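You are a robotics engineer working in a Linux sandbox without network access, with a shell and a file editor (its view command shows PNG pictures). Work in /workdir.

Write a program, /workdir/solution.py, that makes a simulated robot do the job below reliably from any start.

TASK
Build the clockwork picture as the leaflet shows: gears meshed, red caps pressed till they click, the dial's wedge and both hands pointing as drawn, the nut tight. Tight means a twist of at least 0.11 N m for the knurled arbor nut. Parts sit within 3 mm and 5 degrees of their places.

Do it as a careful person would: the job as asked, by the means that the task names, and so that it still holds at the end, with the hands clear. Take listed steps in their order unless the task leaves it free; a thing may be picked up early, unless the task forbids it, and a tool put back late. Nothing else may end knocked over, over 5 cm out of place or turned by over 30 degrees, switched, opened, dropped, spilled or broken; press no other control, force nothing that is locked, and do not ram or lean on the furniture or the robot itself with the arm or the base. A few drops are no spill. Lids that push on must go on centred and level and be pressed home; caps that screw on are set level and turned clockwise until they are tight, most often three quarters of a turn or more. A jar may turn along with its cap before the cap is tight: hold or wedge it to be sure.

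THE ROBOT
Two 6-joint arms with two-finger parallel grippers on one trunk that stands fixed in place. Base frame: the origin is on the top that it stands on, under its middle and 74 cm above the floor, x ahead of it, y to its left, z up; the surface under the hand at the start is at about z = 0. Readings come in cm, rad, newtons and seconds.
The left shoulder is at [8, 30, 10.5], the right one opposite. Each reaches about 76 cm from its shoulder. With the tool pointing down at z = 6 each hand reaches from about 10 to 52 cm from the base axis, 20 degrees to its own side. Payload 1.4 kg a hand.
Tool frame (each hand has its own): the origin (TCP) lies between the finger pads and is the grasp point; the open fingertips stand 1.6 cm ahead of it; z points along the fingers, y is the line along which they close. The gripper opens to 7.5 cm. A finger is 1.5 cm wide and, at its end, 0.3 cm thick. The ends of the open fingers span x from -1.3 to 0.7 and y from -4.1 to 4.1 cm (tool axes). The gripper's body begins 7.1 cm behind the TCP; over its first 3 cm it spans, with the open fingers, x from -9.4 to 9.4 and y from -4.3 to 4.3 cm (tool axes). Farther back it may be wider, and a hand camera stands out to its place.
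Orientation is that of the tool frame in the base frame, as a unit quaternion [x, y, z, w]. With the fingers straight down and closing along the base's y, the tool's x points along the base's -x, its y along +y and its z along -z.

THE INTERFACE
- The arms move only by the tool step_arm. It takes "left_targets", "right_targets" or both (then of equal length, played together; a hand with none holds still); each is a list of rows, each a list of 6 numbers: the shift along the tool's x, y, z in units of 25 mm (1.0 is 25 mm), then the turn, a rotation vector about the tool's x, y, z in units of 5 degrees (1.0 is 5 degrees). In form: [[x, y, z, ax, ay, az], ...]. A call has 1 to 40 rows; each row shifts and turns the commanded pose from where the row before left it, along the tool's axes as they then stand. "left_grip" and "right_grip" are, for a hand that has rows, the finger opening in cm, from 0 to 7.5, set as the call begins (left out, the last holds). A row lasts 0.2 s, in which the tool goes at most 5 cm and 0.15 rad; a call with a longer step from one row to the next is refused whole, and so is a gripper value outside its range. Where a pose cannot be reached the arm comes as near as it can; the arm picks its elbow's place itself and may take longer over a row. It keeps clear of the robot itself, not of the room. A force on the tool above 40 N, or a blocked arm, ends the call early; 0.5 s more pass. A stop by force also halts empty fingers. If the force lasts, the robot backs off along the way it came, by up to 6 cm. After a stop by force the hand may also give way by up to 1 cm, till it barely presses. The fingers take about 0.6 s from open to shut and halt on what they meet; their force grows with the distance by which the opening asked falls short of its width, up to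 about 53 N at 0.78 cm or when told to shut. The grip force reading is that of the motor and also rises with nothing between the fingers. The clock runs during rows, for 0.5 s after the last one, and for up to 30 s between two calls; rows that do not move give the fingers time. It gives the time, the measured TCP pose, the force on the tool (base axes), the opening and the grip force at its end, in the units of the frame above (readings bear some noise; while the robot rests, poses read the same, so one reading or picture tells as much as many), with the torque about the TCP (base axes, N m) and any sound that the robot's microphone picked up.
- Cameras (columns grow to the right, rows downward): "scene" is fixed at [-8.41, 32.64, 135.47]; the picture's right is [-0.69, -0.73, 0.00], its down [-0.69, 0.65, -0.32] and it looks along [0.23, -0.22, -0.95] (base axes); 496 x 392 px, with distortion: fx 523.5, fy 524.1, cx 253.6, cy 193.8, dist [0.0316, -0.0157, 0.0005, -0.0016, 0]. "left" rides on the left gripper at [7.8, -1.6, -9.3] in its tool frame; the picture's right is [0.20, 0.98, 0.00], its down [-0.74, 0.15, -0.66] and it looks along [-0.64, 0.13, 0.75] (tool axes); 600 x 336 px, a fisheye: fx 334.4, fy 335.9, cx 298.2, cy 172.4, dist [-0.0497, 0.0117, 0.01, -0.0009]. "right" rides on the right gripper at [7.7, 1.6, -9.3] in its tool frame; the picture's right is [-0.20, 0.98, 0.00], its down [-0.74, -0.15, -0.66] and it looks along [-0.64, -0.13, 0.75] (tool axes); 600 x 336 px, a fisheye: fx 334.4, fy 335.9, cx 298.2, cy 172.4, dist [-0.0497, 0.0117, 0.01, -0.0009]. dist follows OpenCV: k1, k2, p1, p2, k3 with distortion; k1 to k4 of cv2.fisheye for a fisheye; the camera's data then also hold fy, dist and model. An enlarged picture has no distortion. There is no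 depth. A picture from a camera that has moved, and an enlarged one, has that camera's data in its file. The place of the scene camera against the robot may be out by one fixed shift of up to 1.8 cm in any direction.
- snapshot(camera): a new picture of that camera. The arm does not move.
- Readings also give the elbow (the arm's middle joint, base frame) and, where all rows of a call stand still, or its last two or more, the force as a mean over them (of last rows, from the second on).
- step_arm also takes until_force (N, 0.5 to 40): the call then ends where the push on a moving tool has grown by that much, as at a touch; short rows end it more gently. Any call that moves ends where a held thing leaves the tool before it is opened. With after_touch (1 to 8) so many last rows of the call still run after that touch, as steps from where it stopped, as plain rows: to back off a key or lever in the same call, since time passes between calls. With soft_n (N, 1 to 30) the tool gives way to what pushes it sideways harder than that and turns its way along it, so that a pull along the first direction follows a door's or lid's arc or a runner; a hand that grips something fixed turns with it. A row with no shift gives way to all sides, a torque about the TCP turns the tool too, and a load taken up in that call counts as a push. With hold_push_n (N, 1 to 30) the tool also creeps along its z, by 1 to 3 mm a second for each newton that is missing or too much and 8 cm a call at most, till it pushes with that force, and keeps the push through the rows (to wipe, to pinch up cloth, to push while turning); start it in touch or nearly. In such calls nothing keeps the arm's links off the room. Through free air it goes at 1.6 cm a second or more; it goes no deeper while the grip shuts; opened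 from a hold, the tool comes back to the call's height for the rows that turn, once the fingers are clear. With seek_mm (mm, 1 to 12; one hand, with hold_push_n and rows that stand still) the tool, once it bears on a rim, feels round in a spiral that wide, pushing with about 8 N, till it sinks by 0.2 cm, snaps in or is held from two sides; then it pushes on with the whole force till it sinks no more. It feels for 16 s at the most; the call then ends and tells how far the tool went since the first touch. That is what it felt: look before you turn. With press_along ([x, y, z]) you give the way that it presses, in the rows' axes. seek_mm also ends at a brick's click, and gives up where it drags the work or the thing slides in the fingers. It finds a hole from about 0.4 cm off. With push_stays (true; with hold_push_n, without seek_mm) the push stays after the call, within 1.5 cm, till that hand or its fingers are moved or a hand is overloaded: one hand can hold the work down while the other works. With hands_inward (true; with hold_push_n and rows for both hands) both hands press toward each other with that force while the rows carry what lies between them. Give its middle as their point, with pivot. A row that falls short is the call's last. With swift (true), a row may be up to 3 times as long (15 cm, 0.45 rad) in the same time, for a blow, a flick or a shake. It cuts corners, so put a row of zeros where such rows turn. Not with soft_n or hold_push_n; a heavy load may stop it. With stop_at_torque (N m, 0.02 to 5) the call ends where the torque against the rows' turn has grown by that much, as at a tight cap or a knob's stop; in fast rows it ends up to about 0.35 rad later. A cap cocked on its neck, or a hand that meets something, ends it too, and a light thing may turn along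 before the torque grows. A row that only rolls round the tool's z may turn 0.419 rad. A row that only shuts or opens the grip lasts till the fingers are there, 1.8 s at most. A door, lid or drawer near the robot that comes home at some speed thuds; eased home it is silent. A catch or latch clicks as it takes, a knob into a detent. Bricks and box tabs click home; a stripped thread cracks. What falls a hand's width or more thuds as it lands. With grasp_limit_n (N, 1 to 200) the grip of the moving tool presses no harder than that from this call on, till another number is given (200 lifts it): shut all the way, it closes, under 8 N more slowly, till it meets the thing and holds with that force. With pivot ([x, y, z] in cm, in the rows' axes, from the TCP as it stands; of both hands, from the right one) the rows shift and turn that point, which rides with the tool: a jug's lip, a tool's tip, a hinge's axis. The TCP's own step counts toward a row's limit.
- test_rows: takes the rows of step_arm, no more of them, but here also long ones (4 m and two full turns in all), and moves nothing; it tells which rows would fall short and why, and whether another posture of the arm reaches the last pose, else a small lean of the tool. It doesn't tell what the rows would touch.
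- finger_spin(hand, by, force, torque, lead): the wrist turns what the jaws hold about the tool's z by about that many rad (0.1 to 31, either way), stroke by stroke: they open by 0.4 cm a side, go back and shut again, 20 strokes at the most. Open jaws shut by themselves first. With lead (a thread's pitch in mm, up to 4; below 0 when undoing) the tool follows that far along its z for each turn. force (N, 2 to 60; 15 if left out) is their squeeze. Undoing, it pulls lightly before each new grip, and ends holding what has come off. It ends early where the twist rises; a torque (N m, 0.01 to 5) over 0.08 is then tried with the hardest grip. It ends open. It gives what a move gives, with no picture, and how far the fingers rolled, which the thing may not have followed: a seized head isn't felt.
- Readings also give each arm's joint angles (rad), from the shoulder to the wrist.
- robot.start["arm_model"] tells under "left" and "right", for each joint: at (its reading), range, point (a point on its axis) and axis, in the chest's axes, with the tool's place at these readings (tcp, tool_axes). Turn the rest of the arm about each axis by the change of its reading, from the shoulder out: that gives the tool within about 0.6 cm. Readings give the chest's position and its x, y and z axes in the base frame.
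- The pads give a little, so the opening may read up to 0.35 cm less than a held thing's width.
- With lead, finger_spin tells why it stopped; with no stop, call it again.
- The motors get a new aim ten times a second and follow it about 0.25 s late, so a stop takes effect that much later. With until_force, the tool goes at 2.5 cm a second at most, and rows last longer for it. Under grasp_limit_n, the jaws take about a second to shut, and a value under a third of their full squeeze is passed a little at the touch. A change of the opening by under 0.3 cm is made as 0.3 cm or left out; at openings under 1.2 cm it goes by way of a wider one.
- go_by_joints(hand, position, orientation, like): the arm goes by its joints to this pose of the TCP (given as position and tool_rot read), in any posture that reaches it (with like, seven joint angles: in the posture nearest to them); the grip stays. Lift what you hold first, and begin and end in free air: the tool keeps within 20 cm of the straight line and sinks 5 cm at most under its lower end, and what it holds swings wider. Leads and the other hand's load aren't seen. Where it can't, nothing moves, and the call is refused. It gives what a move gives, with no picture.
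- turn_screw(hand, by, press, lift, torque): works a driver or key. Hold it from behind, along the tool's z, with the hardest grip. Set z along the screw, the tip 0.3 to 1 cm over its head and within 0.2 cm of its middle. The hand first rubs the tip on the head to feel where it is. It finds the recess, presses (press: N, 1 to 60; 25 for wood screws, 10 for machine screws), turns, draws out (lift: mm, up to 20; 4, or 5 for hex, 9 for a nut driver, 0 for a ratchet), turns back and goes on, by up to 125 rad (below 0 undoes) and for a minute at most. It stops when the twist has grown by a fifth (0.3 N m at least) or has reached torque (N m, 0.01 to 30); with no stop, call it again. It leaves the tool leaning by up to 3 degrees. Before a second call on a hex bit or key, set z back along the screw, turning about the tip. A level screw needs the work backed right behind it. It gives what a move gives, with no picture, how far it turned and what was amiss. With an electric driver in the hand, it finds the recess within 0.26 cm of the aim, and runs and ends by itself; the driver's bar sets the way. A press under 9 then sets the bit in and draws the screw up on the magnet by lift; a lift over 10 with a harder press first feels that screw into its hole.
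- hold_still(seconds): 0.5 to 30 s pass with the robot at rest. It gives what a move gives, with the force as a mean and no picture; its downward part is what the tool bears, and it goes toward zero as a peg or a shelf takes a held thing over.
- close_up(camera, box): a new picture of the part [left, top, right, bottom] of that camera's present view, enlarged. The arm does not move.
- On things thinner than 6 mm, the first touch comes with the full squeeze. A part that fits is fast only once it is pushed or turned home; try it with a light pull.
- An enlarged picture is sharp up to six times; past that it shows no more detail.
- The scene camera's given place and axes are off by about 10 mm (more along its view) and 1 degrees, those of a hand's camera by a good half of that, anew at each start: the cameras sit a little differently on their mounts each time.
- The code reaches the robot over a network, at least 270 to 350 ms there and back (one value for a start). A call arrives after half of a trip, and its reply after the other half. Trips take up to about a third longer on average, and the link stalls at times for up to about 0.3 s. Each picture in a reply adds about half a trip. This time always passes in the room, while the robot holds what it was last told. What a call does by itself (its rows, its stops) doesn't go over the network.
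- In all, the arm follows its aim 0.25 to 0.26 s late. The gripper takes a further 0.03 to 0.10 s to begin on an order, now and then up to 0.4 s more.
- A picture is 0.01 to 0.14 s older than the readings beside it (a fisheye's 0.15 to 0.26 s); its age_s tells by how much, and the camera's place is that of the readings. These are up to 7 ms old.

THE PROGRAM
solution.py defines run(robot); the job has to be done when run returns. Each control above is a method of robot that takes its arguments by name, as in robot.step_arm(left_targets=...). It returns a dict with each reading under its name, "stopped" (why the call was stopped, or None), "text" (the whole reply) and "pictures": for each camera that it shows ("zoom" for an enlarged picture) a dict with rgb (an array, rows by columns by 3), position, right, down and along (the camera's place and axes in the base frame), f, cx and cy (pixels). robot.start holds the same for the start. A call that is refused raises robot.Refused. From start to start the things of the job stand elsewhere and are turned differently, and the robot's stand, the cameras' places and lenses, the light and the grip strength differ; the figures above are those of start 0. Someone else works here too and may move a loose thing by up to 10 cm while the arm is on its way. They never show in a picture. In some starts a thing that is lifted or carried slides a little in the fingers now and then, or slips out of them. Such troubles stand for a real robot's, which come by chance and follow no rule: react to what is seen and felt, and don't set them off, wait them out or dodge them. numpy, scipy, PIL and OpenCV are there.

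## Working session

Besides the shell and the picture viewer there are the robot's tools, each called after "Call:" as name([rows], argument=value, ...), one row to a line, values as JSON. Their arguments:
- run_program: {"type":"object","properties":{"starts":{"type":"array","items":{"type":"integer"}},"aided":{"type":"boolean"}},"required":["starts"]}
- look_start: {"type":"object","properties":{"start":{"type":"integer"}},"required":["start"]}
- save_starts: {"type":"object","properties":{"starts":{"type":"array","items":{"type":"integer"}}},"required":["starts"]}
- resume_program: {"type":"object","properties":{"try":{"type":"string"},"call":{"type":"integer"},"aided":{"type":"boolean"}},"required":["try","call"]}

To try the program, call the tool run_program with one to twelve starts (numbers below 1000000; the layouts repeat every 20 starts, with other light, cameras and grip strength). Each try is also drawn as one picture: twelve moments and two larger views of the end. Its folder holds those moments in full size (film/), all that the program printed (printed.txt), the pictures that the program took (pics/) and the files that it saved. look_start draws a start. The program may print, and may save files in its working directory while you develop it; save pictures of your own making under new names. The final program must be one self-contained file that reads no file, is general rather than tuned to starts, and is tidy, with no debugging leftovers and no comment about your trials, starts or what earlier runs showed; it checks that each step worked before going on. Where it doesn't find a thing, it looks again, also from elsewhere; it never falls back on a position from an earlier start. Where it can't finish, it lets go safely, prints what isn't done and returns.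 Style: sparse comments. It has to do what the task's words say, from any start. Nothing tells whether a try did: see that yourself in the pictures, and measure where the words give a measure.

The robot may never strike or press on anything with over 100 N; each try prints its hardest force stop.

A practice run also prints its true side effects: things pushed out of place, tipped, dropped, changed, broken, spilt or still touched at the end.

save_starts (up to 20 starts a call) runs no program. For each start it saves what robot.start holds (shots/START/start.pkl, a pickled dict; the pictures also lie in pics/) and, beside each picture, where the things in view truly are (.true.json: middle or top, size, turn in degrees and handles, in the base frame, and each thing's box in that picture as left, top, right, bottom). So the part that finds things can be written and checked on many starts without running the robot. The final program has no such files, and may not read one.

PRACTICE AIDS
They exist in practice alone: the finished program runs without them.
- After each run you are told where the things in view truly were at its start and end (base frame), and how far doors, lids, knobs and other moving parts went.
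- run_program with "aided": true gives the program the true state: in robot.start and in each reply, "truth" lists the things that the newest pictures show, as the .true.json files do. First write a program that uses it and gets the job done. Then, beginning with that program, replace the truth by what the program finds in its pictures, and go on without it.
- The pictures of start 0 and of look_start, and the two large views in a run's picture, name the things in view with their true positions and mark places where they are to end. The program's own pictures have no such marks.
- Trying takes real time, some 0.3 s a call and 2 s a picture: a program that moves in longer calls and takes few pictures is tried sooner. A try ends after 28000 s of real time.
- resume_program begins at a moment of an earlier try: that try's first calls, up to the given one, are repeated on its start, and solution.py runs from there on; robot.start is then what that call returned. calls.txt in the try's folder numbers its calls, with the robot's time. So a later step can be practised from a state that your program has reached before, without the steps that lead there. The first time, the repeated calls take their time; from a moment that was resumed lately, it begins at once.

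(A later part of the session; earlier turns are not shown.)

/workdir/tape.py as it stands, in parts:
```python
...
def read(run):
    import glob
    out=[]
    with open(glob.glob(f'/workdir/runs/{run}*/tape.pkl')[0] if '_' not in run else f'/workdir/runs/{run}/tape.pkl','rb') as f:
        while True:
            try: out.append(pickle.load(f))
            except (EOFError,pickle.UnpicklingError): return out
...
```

```bash
cd /workdir/runs && for s in 3000 3008 3012; do sed -n '/===== nut/,$p' 012_start$s/log.txt | grep 'spin\|off \|^[0-9]* nut\|inspect' | cut -c1-200 | tail -19; echo; done; python - <<'E'
import sys; sys.path[:0]=['/workdir','/workdir/src']
from tape import *
for run in ('012_start3017','012_start3000','012_start3008'):
  for n,(name,kw,r) in enumerate(read(run)):
    if name=='finger_spin': print(n,r['right_torque'],r['right_joint angles'][-1],r["right joints allow a turn about the tool's z of"],r['time'])
E
```

```text
144 off [-0.02 -0.03 0.48] [-0.17 -0.04 -0.04]
147 off [-0.02 -0.03 0.47] [-0.10 0.01 -0.09]
148 spin [33.29 -9.01 6.56] [-0.10 -0.12 -0.97] 3.80 None fingers rolled: 12.008 | strokes: 6 t=300
149 off [0.03 0.02 -0.05] [-0.33 -0.08 32.96]
150 nut 0.85 [0.12 0.03 1.91]
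150 off [-0.00 -0.04 0.32] [-0.16 -0.02 36.38]
151 spin [33.31 -8.86 6.13] [-0.77 -0.85 -0.82] 3.76 None fingers rolled: 12.008 | strokes: 6 t=356
152 off [0.02 0.11 -0.09] [0.11 -0.14 69.92]
153 nut 0.85 [0.24 0.12 1.64]
153 off [0.02 -0.03 0.18] [-0.07 -0.01 28.94]
154 spin [32.95 -8.92 5.71] [0.55 0.43 0.05] 3.55 None fingers rolled: 12.008 | strokes: 5 t=403
155 off [-0.47 0.11 -0.19] [-0.42 -0.31 -118.84]
156 nut 0.81 [-0.22 0.19 1.43]
156 off [-0.03 0.01 0.02] [0.07 -0.05 61.28]
157 spin [33.43 -8.97 5.62] [-1.43 -1.31 -0.38] 3.53 the twist at the wrist rose to the torque asked for fingers rolled: 2.618 | strokes: 3 | stopped: the twist at the wrist rose to the torque asked f
158 off [0.15 0.45 -0.04] [-0.09 -1.00 132.05]
159 nut 0.81 [0.26 0.01 1.40]
159 off [-0.02 -0.03 -0.01] [-0.15 -0.01 27.20]
163 inspect nut 0.80 119.32 [-0.03 -0.03 0.00] [-0.10 -0.12 -2.89]

123 off [-0.04 0.06 0.56] [0.04 0.05 -0.15]
126 off [-0.03 0.02 0.48] [0.04 0.07 -1.72]
127 spin [38.59 -3.88 6.72] [-1.27 -0.91 -0.47] 3.55 None head pan, tilt: [0.061, 1.004] | fingers rolled: 12.008 | strokes: 5 t=266
128 off [0.19 0.11 0.59] [-0.11 -0.74 33.23]
129 nut 0.74 [0.34 -0.09 2.14]
129 off [-0.04 -0.00 0.33] [0.05 0.12 -0.51]
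130 spin [38.51 -3.95 6.56] [0.20 -0.14 -0.74] 3.55 None head pan, tilt: [0.061, 1.004] | fingers rolled: 12.008 | strokes: 5 t=317
131 off [-0.07 -0.18 0.10] [-0.59 -0.34 34.15]
132 nut 0.84 [0.20 0.00 2.07]
132 off [-0.03 -0.02 0.16] [-0.08 0.06 3.07]
133 spin [38.44 -3.94 6.52] [-1.28 -1.37 -1.40] 3.55 None head pan, tilt: [0.061, 1.004] | fingers rolled: 12.008 | strokes: 6 t=371
134 off [0.02 -0.05 0.15] [-0.36 0.30 37.24]
135 nut 0.78 [0.20 0.04 2.21]
135 off [-0.01 -0.03 0.01] [-0.03 0.13 -22.33]
136 spin [38.26 -4.16 6.58] [-2.05 -1.11 -1.27] 3.55 the twist at the wrist rose to the torque asked for head pan, tilt: [0.061, 1.004] | fingers rolled: 2.059 | strokes: 3 | stopped: the twist at the
137 off [-0.26 0.05 0.10] [1.36 -0.42 -102.45]
138 nut 0.81 [-0.02 0.02 2.32]
138 off [-0.04 0.01 -0.00] [-0.08 0.03 -28.94]
142 inspect nut 0.75 111.33 [-0.04 0.01 0.02] [-0.00 -0.03 1.12]

180 off [-0.02 -0.01 0.30] [-0.22 0.15 -86.90]
181 spin [37.85 -3.03 4.89] [1.85 1.66 0.36] 3.61 the twist at the wrist rose to the torque asked for fingers rolled: 9.442 | strokes: 7 | stopped: the twist at the wrist rose to the torque asked for 
182 off [-0.16 0.19 -0.37] [1.13 -1.58 -170.29]
183 nut 0.78 [-0.09 0.07 0.35]
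183 off [-0.02 0.03 0.20] [0.13 0.22 -80.77]
187 inspect nut 0.79 117.92 [-0.02 0.03 0.20] [0.25 0.06 9.26]
198 off [-0.04 -0.01 0.19] [0.06 0.23 0.49]
198 off [-0.04 -0.01 0.19] [0.06 0.23 0.49]
201 off [-0.04 -0.01 0.19] [0.02 0.23 0.27]
204 off [-0.04 -0.01 0.20] [0.01 0.20 -0.12]
205 spin [38.28 -2.24 6.27] [-1.33 -1.27 -0.85] 3.55 None fingers rolled: 12.008 | strokes: 6 t=487
206 off [0.26 0.11 -0.03] [-4.18 -0.37 36.10]
207 nut 0.84 [0.39 0.17 2.27]
207 off [-0.01 -0.02 0.02] [-0.12 0.09 5.74]
208 spin [38.07 -2.34 5.86] [1.46 1.64 0.83] 3.55 the twist at the wrist rose to the torque asked for fingers rolled: 3.334 | strokes: 4 | stopped: the twist at the wrist rose to the torque asked for 
209 off [-0.17 -0.16 -0.48] [-1.08 0.68 34.14]
210 nut 0.82 [0.24 -0.02 1.82]
210 off [-0.00 -0.02 -0.02] [-0.14 0.01 -11.19]
214 inspect nut 0.84 125.43 [-0.01 -0.02 -0.03] [-0.16 0.03 -11.14]
Traceback (most recent call last):
  File "<stdin>", line 5, in <module>
KeyError: "right joints allow a turn about the tool's z of"
```

```bash
cd /workdir/runs && sed -n '/^56 /,/^76 /p' 012_start2003/log.txt | cut -c1-170; echo; sed -n '/^60 /,/^82 /p' 012_start1001/log.txt | cut -c1-170
```

```text
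56    step left 6 [23.18 23.34 5.40] F [0.40 0.20 0.70] 1.47   t=90
56 off [0.00 -0.12 0.15] [-0.02 0.00 -0.22]
57 sight 0.90 412.08 0.10
58 free 0.86 [0.10 -0.00 2.04] [1.51 0.73]
58 load cap 0.69 46.85 [0.10 0.00 2.05] d [-0.00 -0.00 0.00] [-0.00 -0.00 0.00] axis [-0.41 0.00]
58 off [0.02 -0.04 0.13] [0.16 0.02 -0.03]
58 PECK cap 0 [0.02 -0.04 0.13] [-0.02 -0.03 0.00] 
59    step left 6 [23.13 23.41 5.16] F [2.46 0.42 14.83] 1.47  heard: snap t=93
59 SNAP 15 snap
60 sight 0.90 409.92 0.09
61 free 0.83 [0.09 -0.00 2.03] [1.21 0.71]
61 load cap 0.68 45.92 [0.10 0.00 2.04] d [-0.00 -0.00 -0.01] [-0.00 0.00 0.00] axis [-0.41 0.00]
61 off [0.02 0.00 -0.01] [0.23 -0.12 -0.04]
62    step left 4 [23.11 23.42 5.22] F [-0.02 -0.05 0.21] 2.58   t=97
63    step left 5 [23.29 23.28 7.21] F [0.90 0.00 -1.00] 2.58   t=99
64 sight 0.84 474.89 0.08
65 inspect cap 0.35 45.75 [-0.05 -0.02 0.09] [-1.17 -0.19 -0.00]
65 SETBACK the cap is not home
65 choose cap [(61, 'l', False), (1, 'l', True), (94, 'r', False)]
66    step left 8 [22.83 23.71 9.24] F [-0.90 -0.10 1.10] 2.88   t=102
67 look cap 0.83 108.21 [23.07 23.46 3.92] [0.11 0.04 -0.12] 0.00
67 choose cap [(60, 'l', False), (0, 'l', True), (101, 'r', False)]
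68    step left 4 [23.15 23.24 6.77] F [0.00 0.30 1.40] 2.88   t=105
69 look cap 0.81 104.86 [23.07 23.41 3.89] [-0.00 -0.05 -0.03] 0.00
70    step left 6 [23.03 23.42 5.05] F [-0.80 -1.00 0.40] 2.88   t=108
70 grasp miss [0.03 -0.00 -0.01] 0.33
71    step left 4 [23.05 23.48 5.04] F [-0.18 -0.28 1.73] 1.45   t=109
72    step left 4 [23.31 23.32 6.45] F [-0.40 -1.40 -12.80] 1.45   t=111
73 free 0.72 [-0.01 0.04 1.84] [-3.12 -4.50]
73 load cap 0.68 42.67 [-0.03 0.01 1.85] d [0.00 0.01 -0.02] [-0.00 -0.00 0.00] axis [-0.20 -0.00]
74    step left 4 [23.72 23.47 7.45] F [0.20 0.20 -10.80] 1.47   t=113
75 sight 0.29 149.05 0.89
76 sight wide 0.84 485.83

60    step left 5 [34.03 14.14 6.20] F [-0.10 0.90 -0.50] 2.78   t=111
61 sight 0.80 492.68 0.07
62 inspect brass gear 0.82 382.96 [-0.04 0.02 0.01] [-0.03 0.03 0.12]
62 ===== silver gear
62 choose silver gear [(60, 'l', False), (0, 'l', True)]
63    step left 18 [23.63 41.64 7.09] F [-0.30 -0.30 -0.10] 3.50   t=117
64 look silver gear 0.85 268.75 [24.35 42.11 1.17] [0.65 0.53 0.02] 1.39
64 choose silver gear [(61, 'l', False), (1, 'l', True)]
65    step left 4 [24.50 41.96 4.44] F [0.00 -0.30 0.10] 3.50   t=119
66 look silver gear 0.83 260.80 [24.36 41.96 1.19] [0.00 -0.15 0.02] 1.65
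67    step left 7 [24.30 41.91 2.76] F [0.20 -0.30 1.10] 3.50   t=122
67 grasp miss [0.09 0.04 0.01] 0.53
68    step left 4 [24.31 41.90 2.71] F [-0.41 0.05 1.15] 1.59   t=124
69    step left 4 [24.46 41.96 4.33] F [0.10 0.40 -1.40] 1.59   t=126
70 load silver gear 0.77 155.26 [-0.13 -0.01 2.30] d [-0.06 -0.01 -0.07] [-0.14 -0.99 -10.09] axis [0.60 -0.16]
71    step left 17 [27.82 37.86 8.65] F [1.10 0.50 0.90] 0.00 stopped in row 5 (left hand): the held thing left the tool  t=128
71 SETBACK the silver gear left the fingers
72    step left 13 [23.36 45.71 13.97] F [0.68 0.27 0.28] 0.00   t=132
73 wide silver gear [25.51 41.34 1.20] 0.73 232.01
73 scan silver gear [25.70 41.30 1.17] 0.73 232.01 [25.69 41.32 0.37] 1.38
73 choose silver gear [(60, 'l', False), (1, 'l', True)]
74    step left 16 [25.54 40.99 6.86] F [0.20 0.20 0.80] 3.50   t=137
75 look silver gear 0.84 268.44 [25.79 40.92 1.14] [0.09 -0.38 -0.03] 1.39
75 choose silver gear [(61, 'l', False), (1, 'l', True)]
76    step left 4 [25.91 40.88 4.48] F [0.20 0.20 -0.10] 3.50   t=140
77 look silver gear 0.84 264.27 [25.79 40.83 1.16] [-0.00 -0.10 0.02] 1.50
78    step left 7 [25.84 40.79 2.72] F [-0.40 0.30 1.20] 3.50   t=143
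78 grasp miss [-0.00 -0.02 0.01] 0.24
79    step left 4 [25.81 40.80 2.70] F [-0.34 -0.28 1.23] 1.59   t=145
80    step left 4 [25.89 40.80 4.26] F [0.40 0.00 -1.40] 1.59   t=146
81 load silver gear 0.78 163.34 [-0.01 -0.01 2.34] d [-0.01 -0.01 -0.03] [-0.07 0.17 -4.26] axis [-0.06 -0.07]
82    step left 17 [30.91 17.46 7.86] F [0.40 -0.40 0.20] 1.59   t=151
```

```bash
cd /workdir && wc -l src/*.py && cat src/job.py
```

```text
  196 src/arm.py
  217 src/bench.py
    9 src/devlog.py
  264 src/fit.py
   82 src/geo.py
  317 src/job.py
  148 src/parts.py
  177 src/plan.py
  142 src/search.py
 1552 total
from plan import *


NO_TURN = np.diag([0, 0, 0, 1e7, 1e7, 1e7])


class Dropped(Setback):
    """The part is no longer in the hand."""


class Job:
    def __init__(self, robot):
        self.robot = robot
        self.bench = Bench(robot)
        self.planner = Planner(self.bench)
        self.last_seen = {}

    def look_at(self, arm, part, afresh):
        """Measures a loose part again; it may have been moved."""
        bench, kind, eye = self.bench, part.kind, arm.eye
        view = arm.zoom(apply(inv(eye), part.middle), kind.radius + (1.5 if afresh else 0.6))
        hidden = screen(arm.solids())
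        found = track(view, kind, inv(eye) @ part.pose, 1.5 if afresh else 0.5, hidden)
        if found.score < 0.7 or afresh and kind is CAP:
            found = max(found, locate(view, kind, eye, part.middle, 2 if afresh else 1, hidden, 0.7), key=lambda f: f.score)
        seen = Part(kind, eye @ found.T)
        if kind is CAP and seen.tilt < 7 * DEG:
            level = inv(eye) @ turned(seen.pose, turn_onto(seen.pose[:3, 2], UP), seen.middle)
            seen.pose = eye @ refine(view, kind, [Fit(level)], hidden, 1, (level, NO_TURN)).T
        log("look", kind.name, found.score, found.count, seen.middle, seen.middle - part.middle, seen.tilt / DEG)
        bench.loose.remove(part)
        self.last_seen[kind] = part.middle
        if found.score < GOOD or found.count < 35 or bench.is_fitted(seen):
            raise Setback(f"the {kind.name} is not where it was")
        return bench.remember(kind, like(kind, seen.pose, part.pose))

    def pick(self, part, seats):
        kind = part.kind
        arm, hold, direct = self.planner.choose(part, seats)
        for _ in range(5):
            self.bench.make_way(arm)
            over = part.pose @ hold @ frame(p=(0, 0, -4.0))
            arm.travel(arm.raised(over, over[2, 3]), height=EMPTY_HEIGHT, grip=opening_for(kind))
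            before, part = part, self.look_at(arm, part, True)
            other, hold, direct = self.planner.choose(part, seats, arm)
            if other is arm and gap(arm.tool, part.pose @ hold)[1] < 35 * DEG and norm(part.middle - before.middle) < 2:
                break
            arm = other
        else:
            raise Setback(f"no grasp on the {kind.name} was settled")
        near = part.pose @ hold @ frame(p=(0, 0, -1.7))
        arm.move(near @ frame(p=(0, 0, -0.8)), near, stride=1.5)
        before, part = part, self.look_at(arm, part, False)
        if gap(part.pose, before.pose)[0] > 0.8 or angle(part.pose[:3, 2], before.pose[:3, 2]) > 10 * DEG:
            raise Setback(f"the {kind.name} has moved")
        grasp = part.pose @ hold
        if not arm.move(grasp @ frame(p=(0, 0, -1.2)), grasp, stride=0.4, until_force=7):
            arm.move(arm.tool @ frame(p=(0, 0, -0.15)))
        miss = apply(inv(grasp), arm.tool[:3, 3])
        log("grasp miss", miss, gap(grasp, arm.tool)[1] / DEG)
        if miss[2] < -0.95:
            raise Setback(f"the fingers do not get round the {kind.name}")
        if abs(miss[0]) > 0.15:
            arm.move(arm.tool @ frame(p=(-miss[0], 0, 0)))
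        part.in_hand = centred(inv(arm.tool) @ part.pose)
        arm.grip(0)
        self.bench.loose.remove(part)
        arm.load = part
        self.check_grip(arm)
        arm.move(arm.tool @ frame(p=(0, 0, -1.8)), stride=0.8)
        self.check_load(arm)
        return arm, direct

    def check_grip(self, arm):
        part = arm.load
        part.pose = arm.tool @ part.in_hand
        if arm.opening < min(part.kind.width, 1.6) - 0.9:
            arm.load, self.last_seen[part.kind] = None, part.middle
            raise Dropped(f"the {part.kind.name} left the fingers")

    def check_load(self, arm):
        """Measures how the part sits in the fingers."""
        self.check_grip(arm)
        part, hidden = arm.load, screen(arm.solids(False))
        kind, T = part.kind, inv(arm.mount) @ part.in_hand
        view = arm.zoom(apply(T, [0, 0, kind.height / 2]), kind.radius + 0.4)
        found = track(view, kind, T, 0.6, hidden)
        if found.score < 0.65:
            edges = view.edge_map(T[2, 3])
            seeds = [edges.search(kind.shape, turned(shifted(T, d * unit(T[:3, 3])), rot(a * DEG * arm.mount[1, :3]),
                                                     apply(T, [0, 0, kind.tip + 0.4])) @ frame(rot_z(b * DEG)), 1, hidden)
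                     for a in (-24, -16, -8, 0, 8, 16, 24) for b in (-8, 0, 8) for d in (-0.5, 0, 0.5)]
            found = max(found, refine(view, kind, seeds, hidden, 5), key=lambda f: f.score)
        if kind is CAP and angle(found.T[:3, 2], T[:3, 2]) < 6 * DEG:
            log("free", found.score, (arm.mount @ found.T)[:3, 3], (arm.mount @ found.T)[:2, 2] / DEG)
            found = track(view, kind, T, 0.6, hidden, (T, NO_TURN))
        now = like(kind, arm.mount @ found.T, part.in_hand)
        log("load", kind.name, found.score, found.count, now[:3, 3], "d", (now - part.in_hand)[:3, 3], rotvec(now[:3, :3] @ part.in_hand[:3, :3].T) / DEG, "axis", now[:2, 2] / DEG)
        if found.score < 0.45:
            raise Setback(f"the {kind.name} is not seen in the fingers")
        part.in_hand, part.pose = now, arm.tool @ now

    def carry(self, arm, *stops):
        for _ in range(3):
            arrived = arm.travel(*stops, height=CARRY_HEIGHT)
            self.check_grip(arm)
            if arrived:
                return
        raise Setback("the arm is blocked")

    def let_go(self, arm, lift):
        part = arm.load
        part.pose, arm.load = arm.tool @ part.in_hand, None
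        arm.grip(min(7.5, part.kind.width + 1.0))
        away = shifted(arm.tool, UP * lift)
        arm.move(shifted(arm.tool, UP * 1.2), arm.raised(away, away[2, 3]), stride=1.0)
        return part

    def set_down(self, arm, seats):
        """Sets the held part on a free place, to be taken again."""
        part, there = arm.load, None
        for _ in range(4):
            T = self.planner.halfway(arm, part, seats)
            if there is not None and norm(T[:2, 3] - there[:2, 3]) < 1.5:
                break
            there = T
            self.carry(arm, arm.raised(T, CARRY_HEIGHT))
            self.bench.floor.update(Overview(arm).floor())
        self.check_load(arm)
        self.carry(arm, shifted(T, UP * 2.5), shifted(T, UP * 1.2))
        arm.move(shifted(T, UP * -0.4), stride=0.2, until_force=8)
        self.check_grip(arm)
        self.let_go(arm, 2.5)
        up = part.pose[:3, 2]
        rest = UP if part.tilt < 45 * DEG else -UP if part.tilt > 135 * DEG else unit(up * [1, 1, 0])
        self.bench.remember(part.kind, turned(part.pose, turn_onto(up, rest), part.middle))

    def off_seat(self, arm, slate, seat):
        """The held part's pose in the frame of its seat."""
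        off = inv(slate @ seat) @ arm.tool @ arm.load.in_hand
        log("off", off[:3, 3], rotvec(off[:3, :3]) / DEG)
        return off

    def measure(self, arm, slate, seat):
        slate = self.bench.sight(arm, slate)
        self.check_load(arm)
        return slate, self.off_seat(arm, slate, seat)

    def over(self, arm, slate, seat, height):
        """The tool pose that holds the part this high over its seat."""
        return slate @ shifted(seat, UP * height) @ inv(arm.load.in_hand)

    def line_up(self, arm, seats, top):
        """Brings the held part over its pin; gives the slate's pose and the seat that suits the arm."""
        part = arm.load
        costs = self.planner.seatings(arm, part.kind, seats, inv(part.in_hand)[None])[0]
        if costs.min() >= NO_WAY:
            raise Setback(f"the {part.kind.name} cannot be seated as it is held")
        seat, slate = seats[costs.argmin()], None
        rise = top - seat[2, 3]
        start = self.over(arm, self.bench.slate, seat, rise + 1.4)
        self.carry(arm, arm.raised(start, start[2, 3]))
        for _ in range(6):
            slate, off = self.measure(arm, slate, seat)
            aside, turn = norm(off[:2, 3]), norm(rotvec(off[:3, :3]))
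            if aside < 0.15 and off[2, 3] < rise + 0.7 and turn < 1.5 * DEG:
                return slate, seat
            if aside > 1.5:
                self.carry(arm, self.over(arm, slate, seat, rise + 1.0))
            else:
                arm.move(*(self.over(arm, slate, seat, rise + h) for h in (0.9, 0.45)), stride=0.4, until_force=12)
        raise Setback(f"the {part.kind.name} does not line up")

    def lower(self, arm, slate, seat, hop, height):
        """Lifts the held part by hop, centres it and lets it down to the height, or till it touches."""
        now = self.off_seat(arm, slate, seat)[2, 3]
        stops = [shifted(arm.tool, slate[:3, 2] * hop)] if hop else []
        stops += [self.over(arm, slate, seat, h) for h in (now + hop - 0.1, height)]
        arm.move(*stops, stride=0.25, until_force=8)

    def push(self, arm, slate, force, rows=6, **options):
        down = (-slate[:3, 2] @ arm.tool[:3, :3]).tolist()
        arm.step([STILL] * rows, hold_push_n=force, press_along=down, **options)

    def slide_on(self, arm, seats, top, home):
        """Lets the held part down its pin until it is less than home over its seat."""
        slate, seat = self.line_up(arm, seats, top)
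        for attempt in range(9):
            if attempt % 3 == 2:
                self.push(arm, slate, 10, seek_mm=5)
            else:
                self.lower(arm, slate, seat, 0.45 if attempt else 0, home - 0.3)
            self.off_seat(arm, slate, seat)
            slate, off = self.measure(arm, slate, seat)
            log("PECK", arm.load.kind.name, attempt, off[:3, 3], apply(slate @ seat, off[:3, 3] * [1, 1, 0]) @ arm.tool[:3, :3] - apply(slate @ seat, [0, 0, 0]) @ arm.tool[:3, :3], arm.heard)
            if off[2, 3] < home and norm(off[:2, 3]) < 0.3:
                return slate, seat
            if norm(off[:2, 3]) > 0.6 or angle(off[:3, 2], UP) > 6 * DEG:
                break
        raise Setback(f"the {arm.load.kind.name} does not go on")

    def snap_on(self, arm, seats, top):
        slate, seat = self.slide_on(arm, seats, top, 0.4)
        for force in (15, 22, 30):
            self.push(arm, slate, force)
            if "snap" in arm.heard:
                break
        log("SNAP", force, arm.heard)
        self.measure(arm, slate, seat)
        return slate, seat

    def screw_on(self, arm, seats, top):
        slate, seat = self.line_up(arm, seats, top)
        self.lower(arm, slate, seat, 0, 0.3)
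        slate, off = self.measure(arm, slate, seat)
        self.push(arm, slate, 5)
        slate, off = self.measure(arm, slate, seat)
        for _ in range(6):
            arm.note(self.robot.finger_spin(hand=arm.side, by=12, force=25, torque=0.16, lead=0.8))
            log("spin", arm.tool[:3, 3], arm.force, arm.opening, arm.reply["stopped"], extra(arm.reply))
            slate = self.bench.sight(arm, slate)
            arm.load.in_hand = inv(arm.tool) @ slate @ shifted(seat, UP * self.off_seat(arm, slate, seat)[2, 3])
            found = locate(arm.zoom(apply(inv(arm.mount), arm.load.in_hand[:3, 3]), 1.8), NUT, arm.eye,
                           apply(arm.tool @ arm.load.in_hand, [0, 0, 0.6]), 0.6, screen(arm.solids(False)))
            arm.load.in_hand = arm.mount @ found.T
            log("nut", found.score, arm.load.in_hand[:3, 3])
            self.off_seat(arm, slate, seat)
            if arm.reply["stopped"]:
                break
        return slate, seat

    def inspect(self, arm, part, slate, seat):
        """Books a part that has been let go as fitted if it sits in its seat, else as loose."""
        bench, kind = self.bench, part.kind
        slate = bench.sight(arm, slate)
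        T = inv(arm.eye) @ part.pose
        view = arm.zoom(apply(T, [0, 0, kind.height / 2]), kind.radius + 0.5)
        found = track(view, kind, T, 0.6, bench.cover(arm, inv(arm.eye) @ slate))
        pose = like(kind, inv(slate) @ arm.eye @ found.T, seat)
        off = inv(seat) @ pose
        log("inspect", kind.name, found.score, found.count, off[:3, 3], rotvec(off[:3, :3]) / DEG)
        if found.score < 0.45 or norm(off[:2, 3]) > 0.3 or abs(off[2, 3]) > (0.4 if kind is CAP else 0.2):
            bench.remember(kind, slate @ pose)
            raise Setback(f"the {kind.name} is not home")
        bench.fitted.append(Part(kind, pose))

    def seats(self, kind, at, height):
        """All poses on the slate in which this part is rightly seated."""
        if kind.pointed:
            yaws = [{DIAL: 0, HOUR: -np.pi / 2, MINUTE: np.pi / 2}[kind]]
        elif kind.large:
            yaw = 0
            for other in self.bench.fitted:
                line = np.array(at) - other.pose[:2, 3]
                if other.kind.large and norm(line) < kind.radius + other.kind.radius:
                    phase = (heading(line) - heading(other.pose[:3, 0])) / other.kind.period
                    yaw = heading(-line) + (phase + 0.5) * kind.period
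            yaws = yaw + np.arange(0, 2 * np.pi - 0.01, kind.period)
        else:
            yaws = np.arange(0, 360, 15) * DEG
        return np.array([frame(rot_z(yaw), [*at, height]) for yaw in yaws])

    def install(self, kind, at, height):
        bench, top = self.bench, ARBOR_TOP if at is ARBOR else PIN_TOP
        for attempt in range(5):
            seats, arm = self.seats(kind, at, height), None
            try:
                if not any(p.kind is kind for p in bench.loose):
                    bench.hunt(kind, self.last_seen.pop(kind, None))
                goal = apply(bench.slate, seats[0, :3, 3])
                part = min((p for p in bench.loose if p.kind is kind), key=lambda p: norm(p.middle - goal))
                arm, direct = self.pick(part, seats)
                if not direct:
                    self.set_down(arm, seats)
                    continue
                if kind in (CAP, NUT):
                    slate, seat = (self.screw_on if kind is NUT else self.snap_on)(arm, seats, top)
                else:
                    slate, seat = self.slide_on(arm, seats, top, 0.15)
                self.inspect(arm, self.let_go(arm, 2.5), slate, seat)
                return True
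            except Setback as trouble:
                log("SETBACK", trouble)
                for arm in bench.arms:
                    if arm.load:
                        self.set_down(arm, seats)
        return False

    def run(self, only=KINDS):
        bench = self.bench
        for arm in bench.arms:
            bench.find_slate(arm)
            kinds = [kind for kind in KINDS if (kind in GEARS.values()) == (arm is bench.left)]
            if set(kinds) & set(only):
                bench.survey(arm, kinds)
        steps = [(GEARS[name], at, 0.075) for name, at in AXLES.items()] + [(CAP, at, 1.7) for at in AXLES.values()]
        steps += [(kind, ARBOR, 0.9 * k) for k, kind in enumerate((DIAL, HOUR, MINUTE, NUT))]
        for step in [s for s in steps if s[0] in only]:
            log("=====", step[0].name)
            if not self.install(*step):
                log("FAILED", step[0].name)
                break
        for arm in bench.arms:
            bench.stand_back(arm)


def like(kind, T, reference):
    """The pose that looks the same as T and is turned most nearly like the reference."""
    R = T[:3, :3].T @ reference[:3, :3]
    turn = np.arctan2(R[1, 0] - R[0, 1], R[0, 0] + R[1, 1])
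    return T @ frame(rot_z(kind.period * round(turn / kind.period) if kind.period else turn))


def centred(T):
    """A part's pose in the tool frame once the fingers have closed on it."""
    axis, point = T[:3, 2], apply(T, [0, 0, 0.6])
    return shifted(turned(T, turn_onto(axis, unit(axis * [1, 0, 1])), point), [0, -point[1], 0])
```

```bash
cd /workdir && cat src/arm.py src/plan.py
```

```text
from parts import *

REAL_JOINTS = [0, 1, 3, 4, 5, 6]
STILL = [0.0] * 6
WIDE = [75, 0, 525, 168]


class Setback(Exception):
    """A step did not work out."""


class Chain:
    """Kinematics of one arm; all methods also take stacks of poses."""

    def __init__(self, start, side):
        model, chest = start["arm_model"][side], np.array(start["chest position"])
        self.at, self.range, axes, points = (np.array(model[key], float)[REAL_JOINTS]
                                             for key in ("at", "range", "axis", "point"))
        self.axes, self.points = unit(axes), points + chest
        self.base = self.points[0] * [1, 1, 0]
        self.home = frame(Rotation.from_matrix(np.array(model["tool_axes"]).T).as_matrix(), model["tcp"] + chest)
        self.twists = np.zeros((6, 4, 4))
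        self.twists[:, :3, :3] = np.cross(np.eye(3), self.axes[:, None])
        self.twists[:, :3, 3] = np.cross(self.points, self.axes)

    def forward(self, q):
        T, screws = np.eye(4), []
        for i, twist in enumerate(self.twists):
            a = (q[..., i] - self.at[i])[..., None, None]
            T = T @ (np.eye(4) + np.sin(a) * twist + (1 - np.cos(a)) * (twist @ twist))
            screws.append((T[..., :3, :3] @ self.axes[i], T[..., :3, :3] @ self.points[i] + T[..., :3, 3]))
        T = T @ self.home
        return T, np.stack([np.concatenate([np.cross(w, T[..., :3, 3] - p), 20 * w], -1) for w, p in screws], -1)

    def solve(self, T):
        """Joint angles for the poses T and how far (rad) they stay inside their ranges."""
        azimuth = np.arctan2(T[..., 1, 3] - self.base[1], T[..., 0, 3] - self.base[0])
        yaw = np.arctan2(-T[..., 0, 1] - T[..., 1, 0], T[..., 1, 1] - T[..., 0, 0])
        q = self.at + azimuth[..., None] * np.eye(6)[0] * self.axes[0, 2]
        q[..., 5] += wrap(yaw - azimuth) * np.sign(self.axes[5, 2])
        for _ in range(14):
            now, J = self.forward(q)
            spin = 10 * np.cross(now[..., :3, :3], T[..., :3, :3], axis=-2).sum(-1)
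            error = np.concatenate([T[..., :3, 3] - now[..., :3, 3], spin], -1)[..., None]
            Jt = np.swapaxes(J, -1, -2)
            step = np.linalg.solve(Jt @ J + 0.2 * np.eye(6), Jt @ error)[..., 0]
            q = q + step / np.maximum(1, np.abs(step).max(-1, keepdims=True) / 0.5)
            if np.abs(error).max() < 1e-3:
                break
        slack = np.minimum(q - self.range[:, 0], self.range[:, 1] - q).min(-1)
        return q, np.where(np.abs(error).max((-1, -2)) < 0.02, slack, -1.0)

    def polar(self, T):
        """A pose as radius, azimuth, height, roll and two leans about the arm's own base."""
        p = T[:3, 3] - self.base
        M = rot_z(-heading(p)) @ T[:3, :3] @ DOWN
        lean = turn_onto(UP, M[:, 2])
        return np.r_[norm(p[:2]), heading(p), p[2], heading(lean.T @ M[:, 0]), rotvec(lean)[:2]]

    def pose(self, radius, azimuth, height, roll=0.0, lean_x=0.0, lean_y=0.0):
        R = rot_z(azimuth)
        return frame(R @ rot([lean_x, lean_y, 0]) @ rot_z(roll) @ DOWN, self.base + R @ [radius, 0, height])


class Arm:
    def __init__(self, robot, side):
        self.robot, self.side = robot, side
        self.chain = Chain(robot.start, side)
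        self.offsets = np.zeros(6)
        self.note(robot.start)
        self.lens = lens = robot.start["pictures"][side]
        axes = Rotation.from_matrix(np.c_[lens["right"], lens["down"], lens["along"]]).as_matrix()
        self.mount = inv(self.reading) @ frame(axes, lens["position"])
        self.load, self.measured = None, False

    def note(self, reply):
        value = {key[len(self.side) + 1:]: v for key, v in reply.items() if key.startswith(self.side + "_")}
        self.reading = frame(Rotation.from_quat(value["tool_rot"]).as_matrix(), value["position"])
        self.joints = np.array(value["joint angles"])[REAL_JOINTS]
        self.opening = value["opening"]
        self.force = np.array(value.get("mean force", value["contact_force"]))
        self.reply, self.heard = reply, str(reply.get("heard", ""))
        self.tool = self.corrected(self.offsets)
        return reply

    def corrected(self, offsets):
        """The tool's pose if each joint truly stands off its reading by these offsets."""
        read, true = self.chain.forward(np.array([self.joints, self.joints + offsets]))[0]
        return true @ inv(read) @ self.reading

    @property
    def eye(self):
        return self.tool @ self.mount

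    def slack(self, T):
        q, slack = self.chain.solve(T)
        q = q - self.offsets
        inside = np.minimum(q - self.chain.range[:, 0], self.chain.range[:, 1] - q).min(-1)
        return np.where(slack > -1, inside, -1.0)

    def raised(self, T, height):
        """The pose T at another height, leaning outward as far as the joints need."""
        radius, azimuth, _, roll, lean_x, lean_y = self.chain.polar(T)
        poses = np.array([self.chain.pose(radius + max(0, 15 - radius) * min(1, k / 4), azimuth, height, roll,
                                          lean_x * (1 - k / 16), lean_y - 3 * k * DEG) for k in range(16)])
        return poses[np.minimum(self.slack(poses), 0.04).argmax()]

    def travel(self, *stops, height, **options):
        """Goes up to the height, across, and down through the stops."""
        up = [self.raised(self.tool, height)] if self.tool[2, 3] < height - 0.3 else []
        return self.move(*up, self.raised(stops[0], max(height, stops[0][2, 3])), *stops, **options)

    def rows(self, stops, stride=3.0):
        """Rows through the given tool poses, on arcs round the base."""
        path = [self.tool]
        for T in stops:
            a, b = self.chain.polar(path[-1]), self.chain.polar(T)
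            d = b - a
            length = norm([d[0], d[1] * max(a[0], b[0]), d[2]])
            n = int(max(length / stride, (abs(d[1] + d[3]) + norm(d[4:])) / 0.11)) + 1
            path += [self.chain.pose(*(a + d * k / n)) for k in range(1, n + 1)]
        path = np.array(path)
        q, slack = self.chain.solve(path)
        known = np.flatnonzero(slack > -1)
        fixes = self.chain.forward(q - self.offsets)[0] @ np.linalg.inv(self.chain.forward(q)[0])
        fixes = fixes[known[np.abs(known - np.arange(len(path))[:, None]).argmin(axis=1)]]
        path = fixes @ path
        steps = np.linalg.inv(path[:-1]) @ path[1:]
        return np.c_[steps[:, :3, 3] / 2.5, rotvec(steps[:, :3, :3]) / (5 * DEG)].tolist()

    def step(self, rows, grip=None, **options):
        if grip is not None:
            options[self.side + "_grip"] = float(grip)
        self.note(self.robot.step_arm(**{self.side + "_targets": rows}, **options))
        log("   step", self.side, len(rows), self.tool[:3, 3], "F", self.force, self.opening, (self.reply["stopped"] or "").split(";")[0].replace("the force on the tool changed by as much as was asked", "touch"), extra(self.reply))
        return self.reply

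    def move(self, *stops, grip=None, stride=3.0, **options):
        rows = self.rows(stops, stride) + [STILL]
        for k in range(0, len(rows), 40):
            if self.step(rows[k:k + 40], grip, **options)["stopped"]:
                return False
        return True

    def settle(self, T, within=0.05, tries=4, **options):
        """Nudges the tool until its readings show it at T."""
        for _ in range(tries):
            shift, turn = gap(self.tool, T)
            if shift < within and turn < max(0.5 * DEG, 0.1 * within) or not self.move(T, **options):
                break

    def grip(self, opening, **options):
        self.step([STILL] * 4, opening, **options)

    def solids(self, load=True):
        """The gripper, and what it holds, in the camera frame."""
        tool = inv(self.mount)
        out = [(tool, PALM)] + [(tool @ frame(p=(0, side * self.opening / 2, 0)), piece)
                                for side, pieces in FINGERS.items() for piece in pieces]
        if load and self.load:
            out += [(tool @ self.load.in_hand, piece) for piece in self.load.kind.solids]
        return out

    def pixels(self, P):
        """Where points in the camera frame lie in the fisheye picture."""
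        off = norm(P[..., :2], axis=-1, keepdims=True)
        a = np.arctan2(off, P[..., 2:])
        a = a * np.polyval([*self.lens["dist"][::-1], 1], a * a)
        return P[..., :2] / (off + 1e-9) * a * [self.lens["f"], self.lens["fy"]] + [self.lens["cx"], self.lens["cy"]]

    def sees(self, P, margin=12):
        uv = self.pixels(P)
        return ((uv > margin) & (uv < np.array(self.lens["rgb"].shape[1::-1]) - margin)).all(-1)

    def picture(self, frame_box):
        return View(self.robot.close_up(camera=self.side, box=[float(v) for v in frame_box])["pictures"]["zoom"])

    def zoom(self, P, radius):
        """A picture of a ball about the point P of the camera frame."""
        size = np.array(self.lens["rgb"].shape[1::-1])
        half = np.clip(self.lens["f"] * np.arctan(radius / norm(P)), 52, size[1] / 2 - 1)
        middle = np.clip(self.pixels(P), half, size - half)
        return self.picture([*(middle - half), *(middle + half)])

    def find_fingers(self):
        """Corrects the camera's place on the gripper from a picture of the open fingers."""
        view, shape, given = self.picture([150, 100, 450, 230]), finger_shape(self.opening), inv(self.mount)
        edges = EdgeMap(view, 3)
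        seeds = sorted((edges.search(shape, shifted(given, [0, 0, dz]), 1.5) for dz in np.arange(-1.5, 1.6, 0.2)),
                       key=lambda f: -f.score)
        prior = given, np.diag([1, 1, 1, 3e4, 3e4, 3e4])
        best = max((fit([view], shape, seed.T, (8, 5, 4, 3), prior=prior) for seed in seeds[:4]), key=lambda f: f.score)
        log("fingers", best.score, (inv(best.T) - self.mount)[:3, 3])
        if best.score > 0.65:
            self.mount = inv(best.T)
        return best.score > 0.65
from bench import *

NO_WAY = 1000.0


class Planner:
    """Rates tool poses by reach and by room, and picks grasps and places from many candidates."""

    def __init__(self, bench):
        self.bench = bench

    def posts(self, but):
        """Everything to keep clear of, as upright cylinders: x, y, radius, top."""
        bench, out = self.bench, [(0, 0, 8, 60)]
        for part in bench.everything():
            kind, top = part.kind, part.middle[2] + part.kind.height / 2
            if kind.pointed and not kind.large:
                out += [(*apply(part.pose, [0, y, 0])[:2], 0.5, apply(part.pose, [0, y, 0.2])[2])
                        for y in (1.4, kind.radius - 0.4)]
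            if part is not but:
                out.append((*part.middle[:2], kind.width / 2, top))
                if kind.large:
                    out.append((*part.middle[:2], kind.radius, part.pose[2, 3] + 0.6))
        out += [(*apply(bench.slate, [*at, 0])[:2], 0.4, SLATE_TOP + top)
                for at, top in [(at, PIN_TOP) for at in AXLES.values()] + [(ARBOR, ARBOR_TOP)]
                if but is None or norm(apply(bench.slate, [*at, 0])[:2] - but.middle[:2]) > 0.6]
        parts = np.array(out)
        cloth = np.array([at for at, room in bench.floor.items() if room < 0 and at[0] % 2 + at[1] % 2 == 0] + [(0, 0)])
        cloth = cloth[(norm(cloth[:, None] - parts[:, :2], axis=2) > parts[:, 2] + 2).all(1)]
        depth = (norm(cloth[:, None] - cloth, axis=2) < 3).sum(1)
        return np.vstack([parts, np.c_[cloth, np.ones(len(cloth)), 0.6 * depth][depth > 4]])

    def rate(self, arm, T, opening, lift, but=None):
        """The cost of having the tool at each of the poses T and lift cm behind them."""
        slack = np.minimum(arm.slack(T), arm.slack(T @ frame(p=(0, 0, -lift))))
        camera = norm((T @ arm.mount)[:, :2, 3] - arm.chain.base[:2], axis=1)
        cost = 12 * ramp(-slack, -0.2, 0) ** 2 + 8 * np.maximum(0, 11.5 - camera)
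        cost[(slack < 0.025) | (camera < 8) | (norm(T[:, :2, 3] - arm.chain.base[:2], axis=1) < 10.5)] = NO_WAY
        live = np.flatnonzero(cost < NO_WAY)
        y = opening / 2
        fingers = [(x, s * (y + out), z) for z, back, thick in ((TIP, -0.57, 0.3), (0.3, -1.4, 0.55), (-1, -2.2, 0.8))
                   for x in (0.55, 0, back) for s in (-1, 1) for out in (0, thick)]
        body = [(x, s * 4.3, z) for x in (-9.4, -4, 3, 9.4) for s in (-1, 0, 1) for z in (-7.1, -10.5)]
        body += [(x, s * (y + 3.3), -7) for x in (-7, 0.5) for s in (-1, 1)] + [(-4.2, s * (y + 1), -4) for s in (-1, 1)]
        X = np.einsum("nij,kj->nki", T[live, :3, :3], np.array(fingers + body)) + T[live, None, :3, 3]
        wanted = np.r_[np.full(len(fingers), 0.35), np.full(len(body), 1.5)]
        room = np.where(self.bench.on_slate(X, 0.3), X[..., 2] - SLATE_TOP, 9)
        room[:, :len(fingers)] += 0.2
        room[:, len(fingers):] = np.minimum(room, X[..., 2] - 0.6)[:, len(fingers):]
        for x0, y0, radius, top in self.posts(but):
            if len(live) and norm(T[live, :2, 3] - [x0, y0], axis=1).min() < radius + 16:
                room = np.minimum(room, np.maximum(np.hypot(X[..., 0] - x0, X[..., 1] - y0) - radius,
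                                                   X[..., 2] - top + 0.2))
        back = np.maximum(apply(self.bench.slate, box(27, 17) @ np.eye(2, 3))[:, 0].max(), T[live, 0, 3]) + 3
        behind = (X[..., 0] - back[:, None] - 0.33 * X[..., 2]).max(1, initial=0)
        beside = (self.bench.wall + 2 - X[..., 1]).max(1, initial=0)
        cost[live] += 40 * np.maximum(1 - room / wanted, 0).max(1) + 3 * (behind + beside)
        return cost

    def grasps(self, part):
        """Ways to take a part, as tool poses in its frame, with their costs."""
        kind, up = part.kind, part.pose[2, :3]
        poses, costs = [], []
        for turn in np.arange(0, 360, 30 if kind is NUT else 10) * DEG:
            for lean in np.arange(-180, 180, 10) * DEG if kind is CAP else np.arange(-30, 31, 10) * DEG:
                R = rot_z(turn) @ rot([0, lean, 0]) @ DOWN
                slope, steep = abs(R[:, 1] @ up), -R[:, 2] @ up
                if steep < np.cos(42 * DEG) or part.tilt > 45 * DEG and slope > 0.13:
                    continue
                if part.tilt > 45 * DEG:
                    middle = np.array([0, 0, 0.6])
                    depth = (height_over_ground(kind, up, middle) - 0.25 - 0.57 * abs(R[:, 0] @ up)) / steep
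                elif abs(lean) < 31 * DEG:
                    sink = 0 if kind.large else max(0, 1.1 * slope - 0.1)
                    middle, depth = np.array([0, 0, kind.tip + sink + 0.57 * abs(np.sin(lean)) + 0.3 * np.cos(lean)]), 0.3
                else:
                    continue
                poses.append(frame(R, middle + (min(depth, 0.6) - TIP) * R[:, 2]))
                costs.append(abs(lean) / DEG + (10 if kind.large else 60) * slope + 8 * np.arccos(min(steep, 1)))
        return np.array(poses), np.array(costs)

    def seatings(self, arm, kind, seats, hold):
        """The cost of each grasp in hold at each of the seats."""
        T = (self.bench.slate @ seats[None] @ hold[:, None]).reshape(-1, 4, 4)
        target = Part(kind, self.bench.slate @ seats[0])
        lift = (ARBOR_TOP if norm(seats[0, :2, 3] - ARBOR) < 1 else PIN_TOP) + 0.5 - seats[0, 2, 3]
        roll = wrap(np.arctan2(-T[:, 0, 1], T[:, 1, 1]) - heading(target.middle - arm.chain.base))
        cost = self.rate(arm, T, kind.width + 0.8, lift, target) + 2 * np.abs(roll)
        return cost.reshape(len(hold), len(seats))

    def choose(self, part, seats, ready=None):
        """The arm and the grasp for a part, and whether they can take it straight to its seat."""
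        poses, base = self.grasps(part)
        lean = np.arccos(np.clip(-poses[:, 2, 2], -1, 1))
        straight = np.flatnonzero(lean < (1 if part.kind is NUT else 11) * DEG)
        options = []
        for arm in self.bench.arms:
            if norm(part.middle - arm.chain.base) > 58:
                continue
            T = part.pose @ poses
            roll = wrap(np.arctan2(-T[:, 0, 1], T[:, 1, 1]) - heading(part.middle - arm.chain.base))
            cost = base + self.rate(arm, T, opening_for(part.kind), 1.8, part) + np.abs(roll)
            if ready:
                cost += 5 * norm(rotvec(T[:, :3, :3] @ arm.tool[:3, :3].T), axis=1) if arm is ready else 8
            options.append((cost.min() + 60, arm, poses[cost.argmin()], False))
            usable = straight[cost[straight] < NO_WAY]
            if len(usable):
                usable = usable[np.argsort(cost[usable])[:60 if part.kind.pointed else 5]]
                total = cost[usable] + self.seatings(arm, part.kind, seats, poses[usable]).min(1)
                options.append((total.min(), arm, poses[usable[total.argmin()]], True))
        cost, arm, hold, direct = min(options, key=lambda o: o[0], default=(NO_WAY, None, None, False))
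        log("choose", part.kind.name, [(round(o[0]), o[1].side[0], o[3]) for o in options])
        if cost >= NO_WAY:
            raise Setback(f"the {part.kind.name} is out of reach")
        return arm, hold, direct

    def halfway(self, arm, part, seats):
        """A tool pose that sets the held part down where, and as, it is better to take."""
        bench, kind = self.bench, part.kind
        seat = bench.slate @ seats[0]
        finisher = min(bench.arms, key=lambda a: norm(seat[:3, 3] - a.chain.base))
        need = (kind.radius if kind.large or kind.pointed else 1.2) + 0.8
        spots = np.array([(*at, 0.0) for at, room in bench.floor.items() if room > need]).reshape(-1, 3)
        posts = self.posts(None)
        clear = (norm(spots[:, None, :2] - posts[:, :2], axis=2) - posts[:, 2]).min(1, initial=9)
        keep = (clear > need + 0.5) & (bench.on_slate(spots, -need) | ~bench.on_slate(spots, need + 1.5))
        spots, clear = spots[keep], clear[keep]
        spots[bench.on_slate(spots), 2] = SLATE_TOP
        mine, theirs = (norm((spots - a.chain.base)[:, :2], axis=1) for a in (arm, finisher))
        slant = angle(part.in_hand[:3, 2], -UP)
        upright = slant < 72 * DEG
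        penalty = 0.7 * np.maximum(0, 9 - clear) + 0.05 * norm(spots - part.middle, axis=1)
        if slant > 35 * DEG:
            penalty += 1.5 * np.abs(mine - 23)
        else:
            penalty += 2 * (np.maximum(0, np.maximum(mine, theirs) - 34) + np.maximum(0, 20 - np.minimum(mine, theirs)))
        chosen = []
        for k in np.argsort(penalty):
            if len(chosen) < 8 and all(norm(spots[k] - spots[other]) > 3.5 for other in chosen):
                chosen.append(k)
        level = turn_onto(part.in_hand[:3, 2], -UP).T if slant < 35 * DEG else None
        leans = [level] if level is not None else [rot([0, a, 0]).T for a in np.arange(-40, 41, 5) * DEG]
        poses, costs = [], []
        for k in chosen:
            outward = heading(spots[k] - arm.chain.base)
            for lean in leans:
                for roll in np.arange(-110, 111, 10) * DEG:
                    R = rot_z(outward + roll) @ DOWN @ lean.T
                    rest = R @ part.in_hand[:3, :3]
                    tilt = angle(rest[:, 2], UP) / DEG
                    if tilt < 33:
                        cost = 0.3 * tilt + 3 * kind.pointed * abs(wrap(heading(rest[:, 0]) - heading(seat[:3, 0])))
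                    elif abs(tilt - 90) < 22:
                        cost = 80 + 0.3 * abs(tilt - 90) + 40 * abs(np.cos(heading(rest[:, 2]) - outward))
                    elif tilt > 170:
                        cost = 200
                    else:
                        continue
                    origin = spots[k] + UP * height_over_ground(kind, rest[2], np.zeros(3))
                    poses.append(frame(rest, origin) @ inv(part.in_hand))
                    costs.append(cost + penalty[k] + 0.5 * abs(roll))
        if poses:
            costs = costs + self.rate(arm, np.array(poses), kind.width + 1, 2.0)
            log("halfway", slant / DEG, upright, len(spots), costs.min(), arm.chain.polar(poses[costs.argmin()]))
            if costs.min() < NO_WAY:
                return poses[costs.argmin()]
        raise Setback(f"there is no free place for the {kind.name}")


def height_over_ground(kind, up, point):
    """How high a point of a part is over the part's lowest point, with up given in the part's frame."""
    rims = [(0.8, 0), (0.8, 1.1), (0.5, 1.32), (0, 1.4)] if kind is CAP else [(kind.width / 2, 0)]
    return point @ up - min(z * up[2] - r * np.hypot(*up[:2]) for r, z in rims)


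def opening_for(kind):
    return min(7.5, kind.width + (1.7 if kind.large else 1.2))
```

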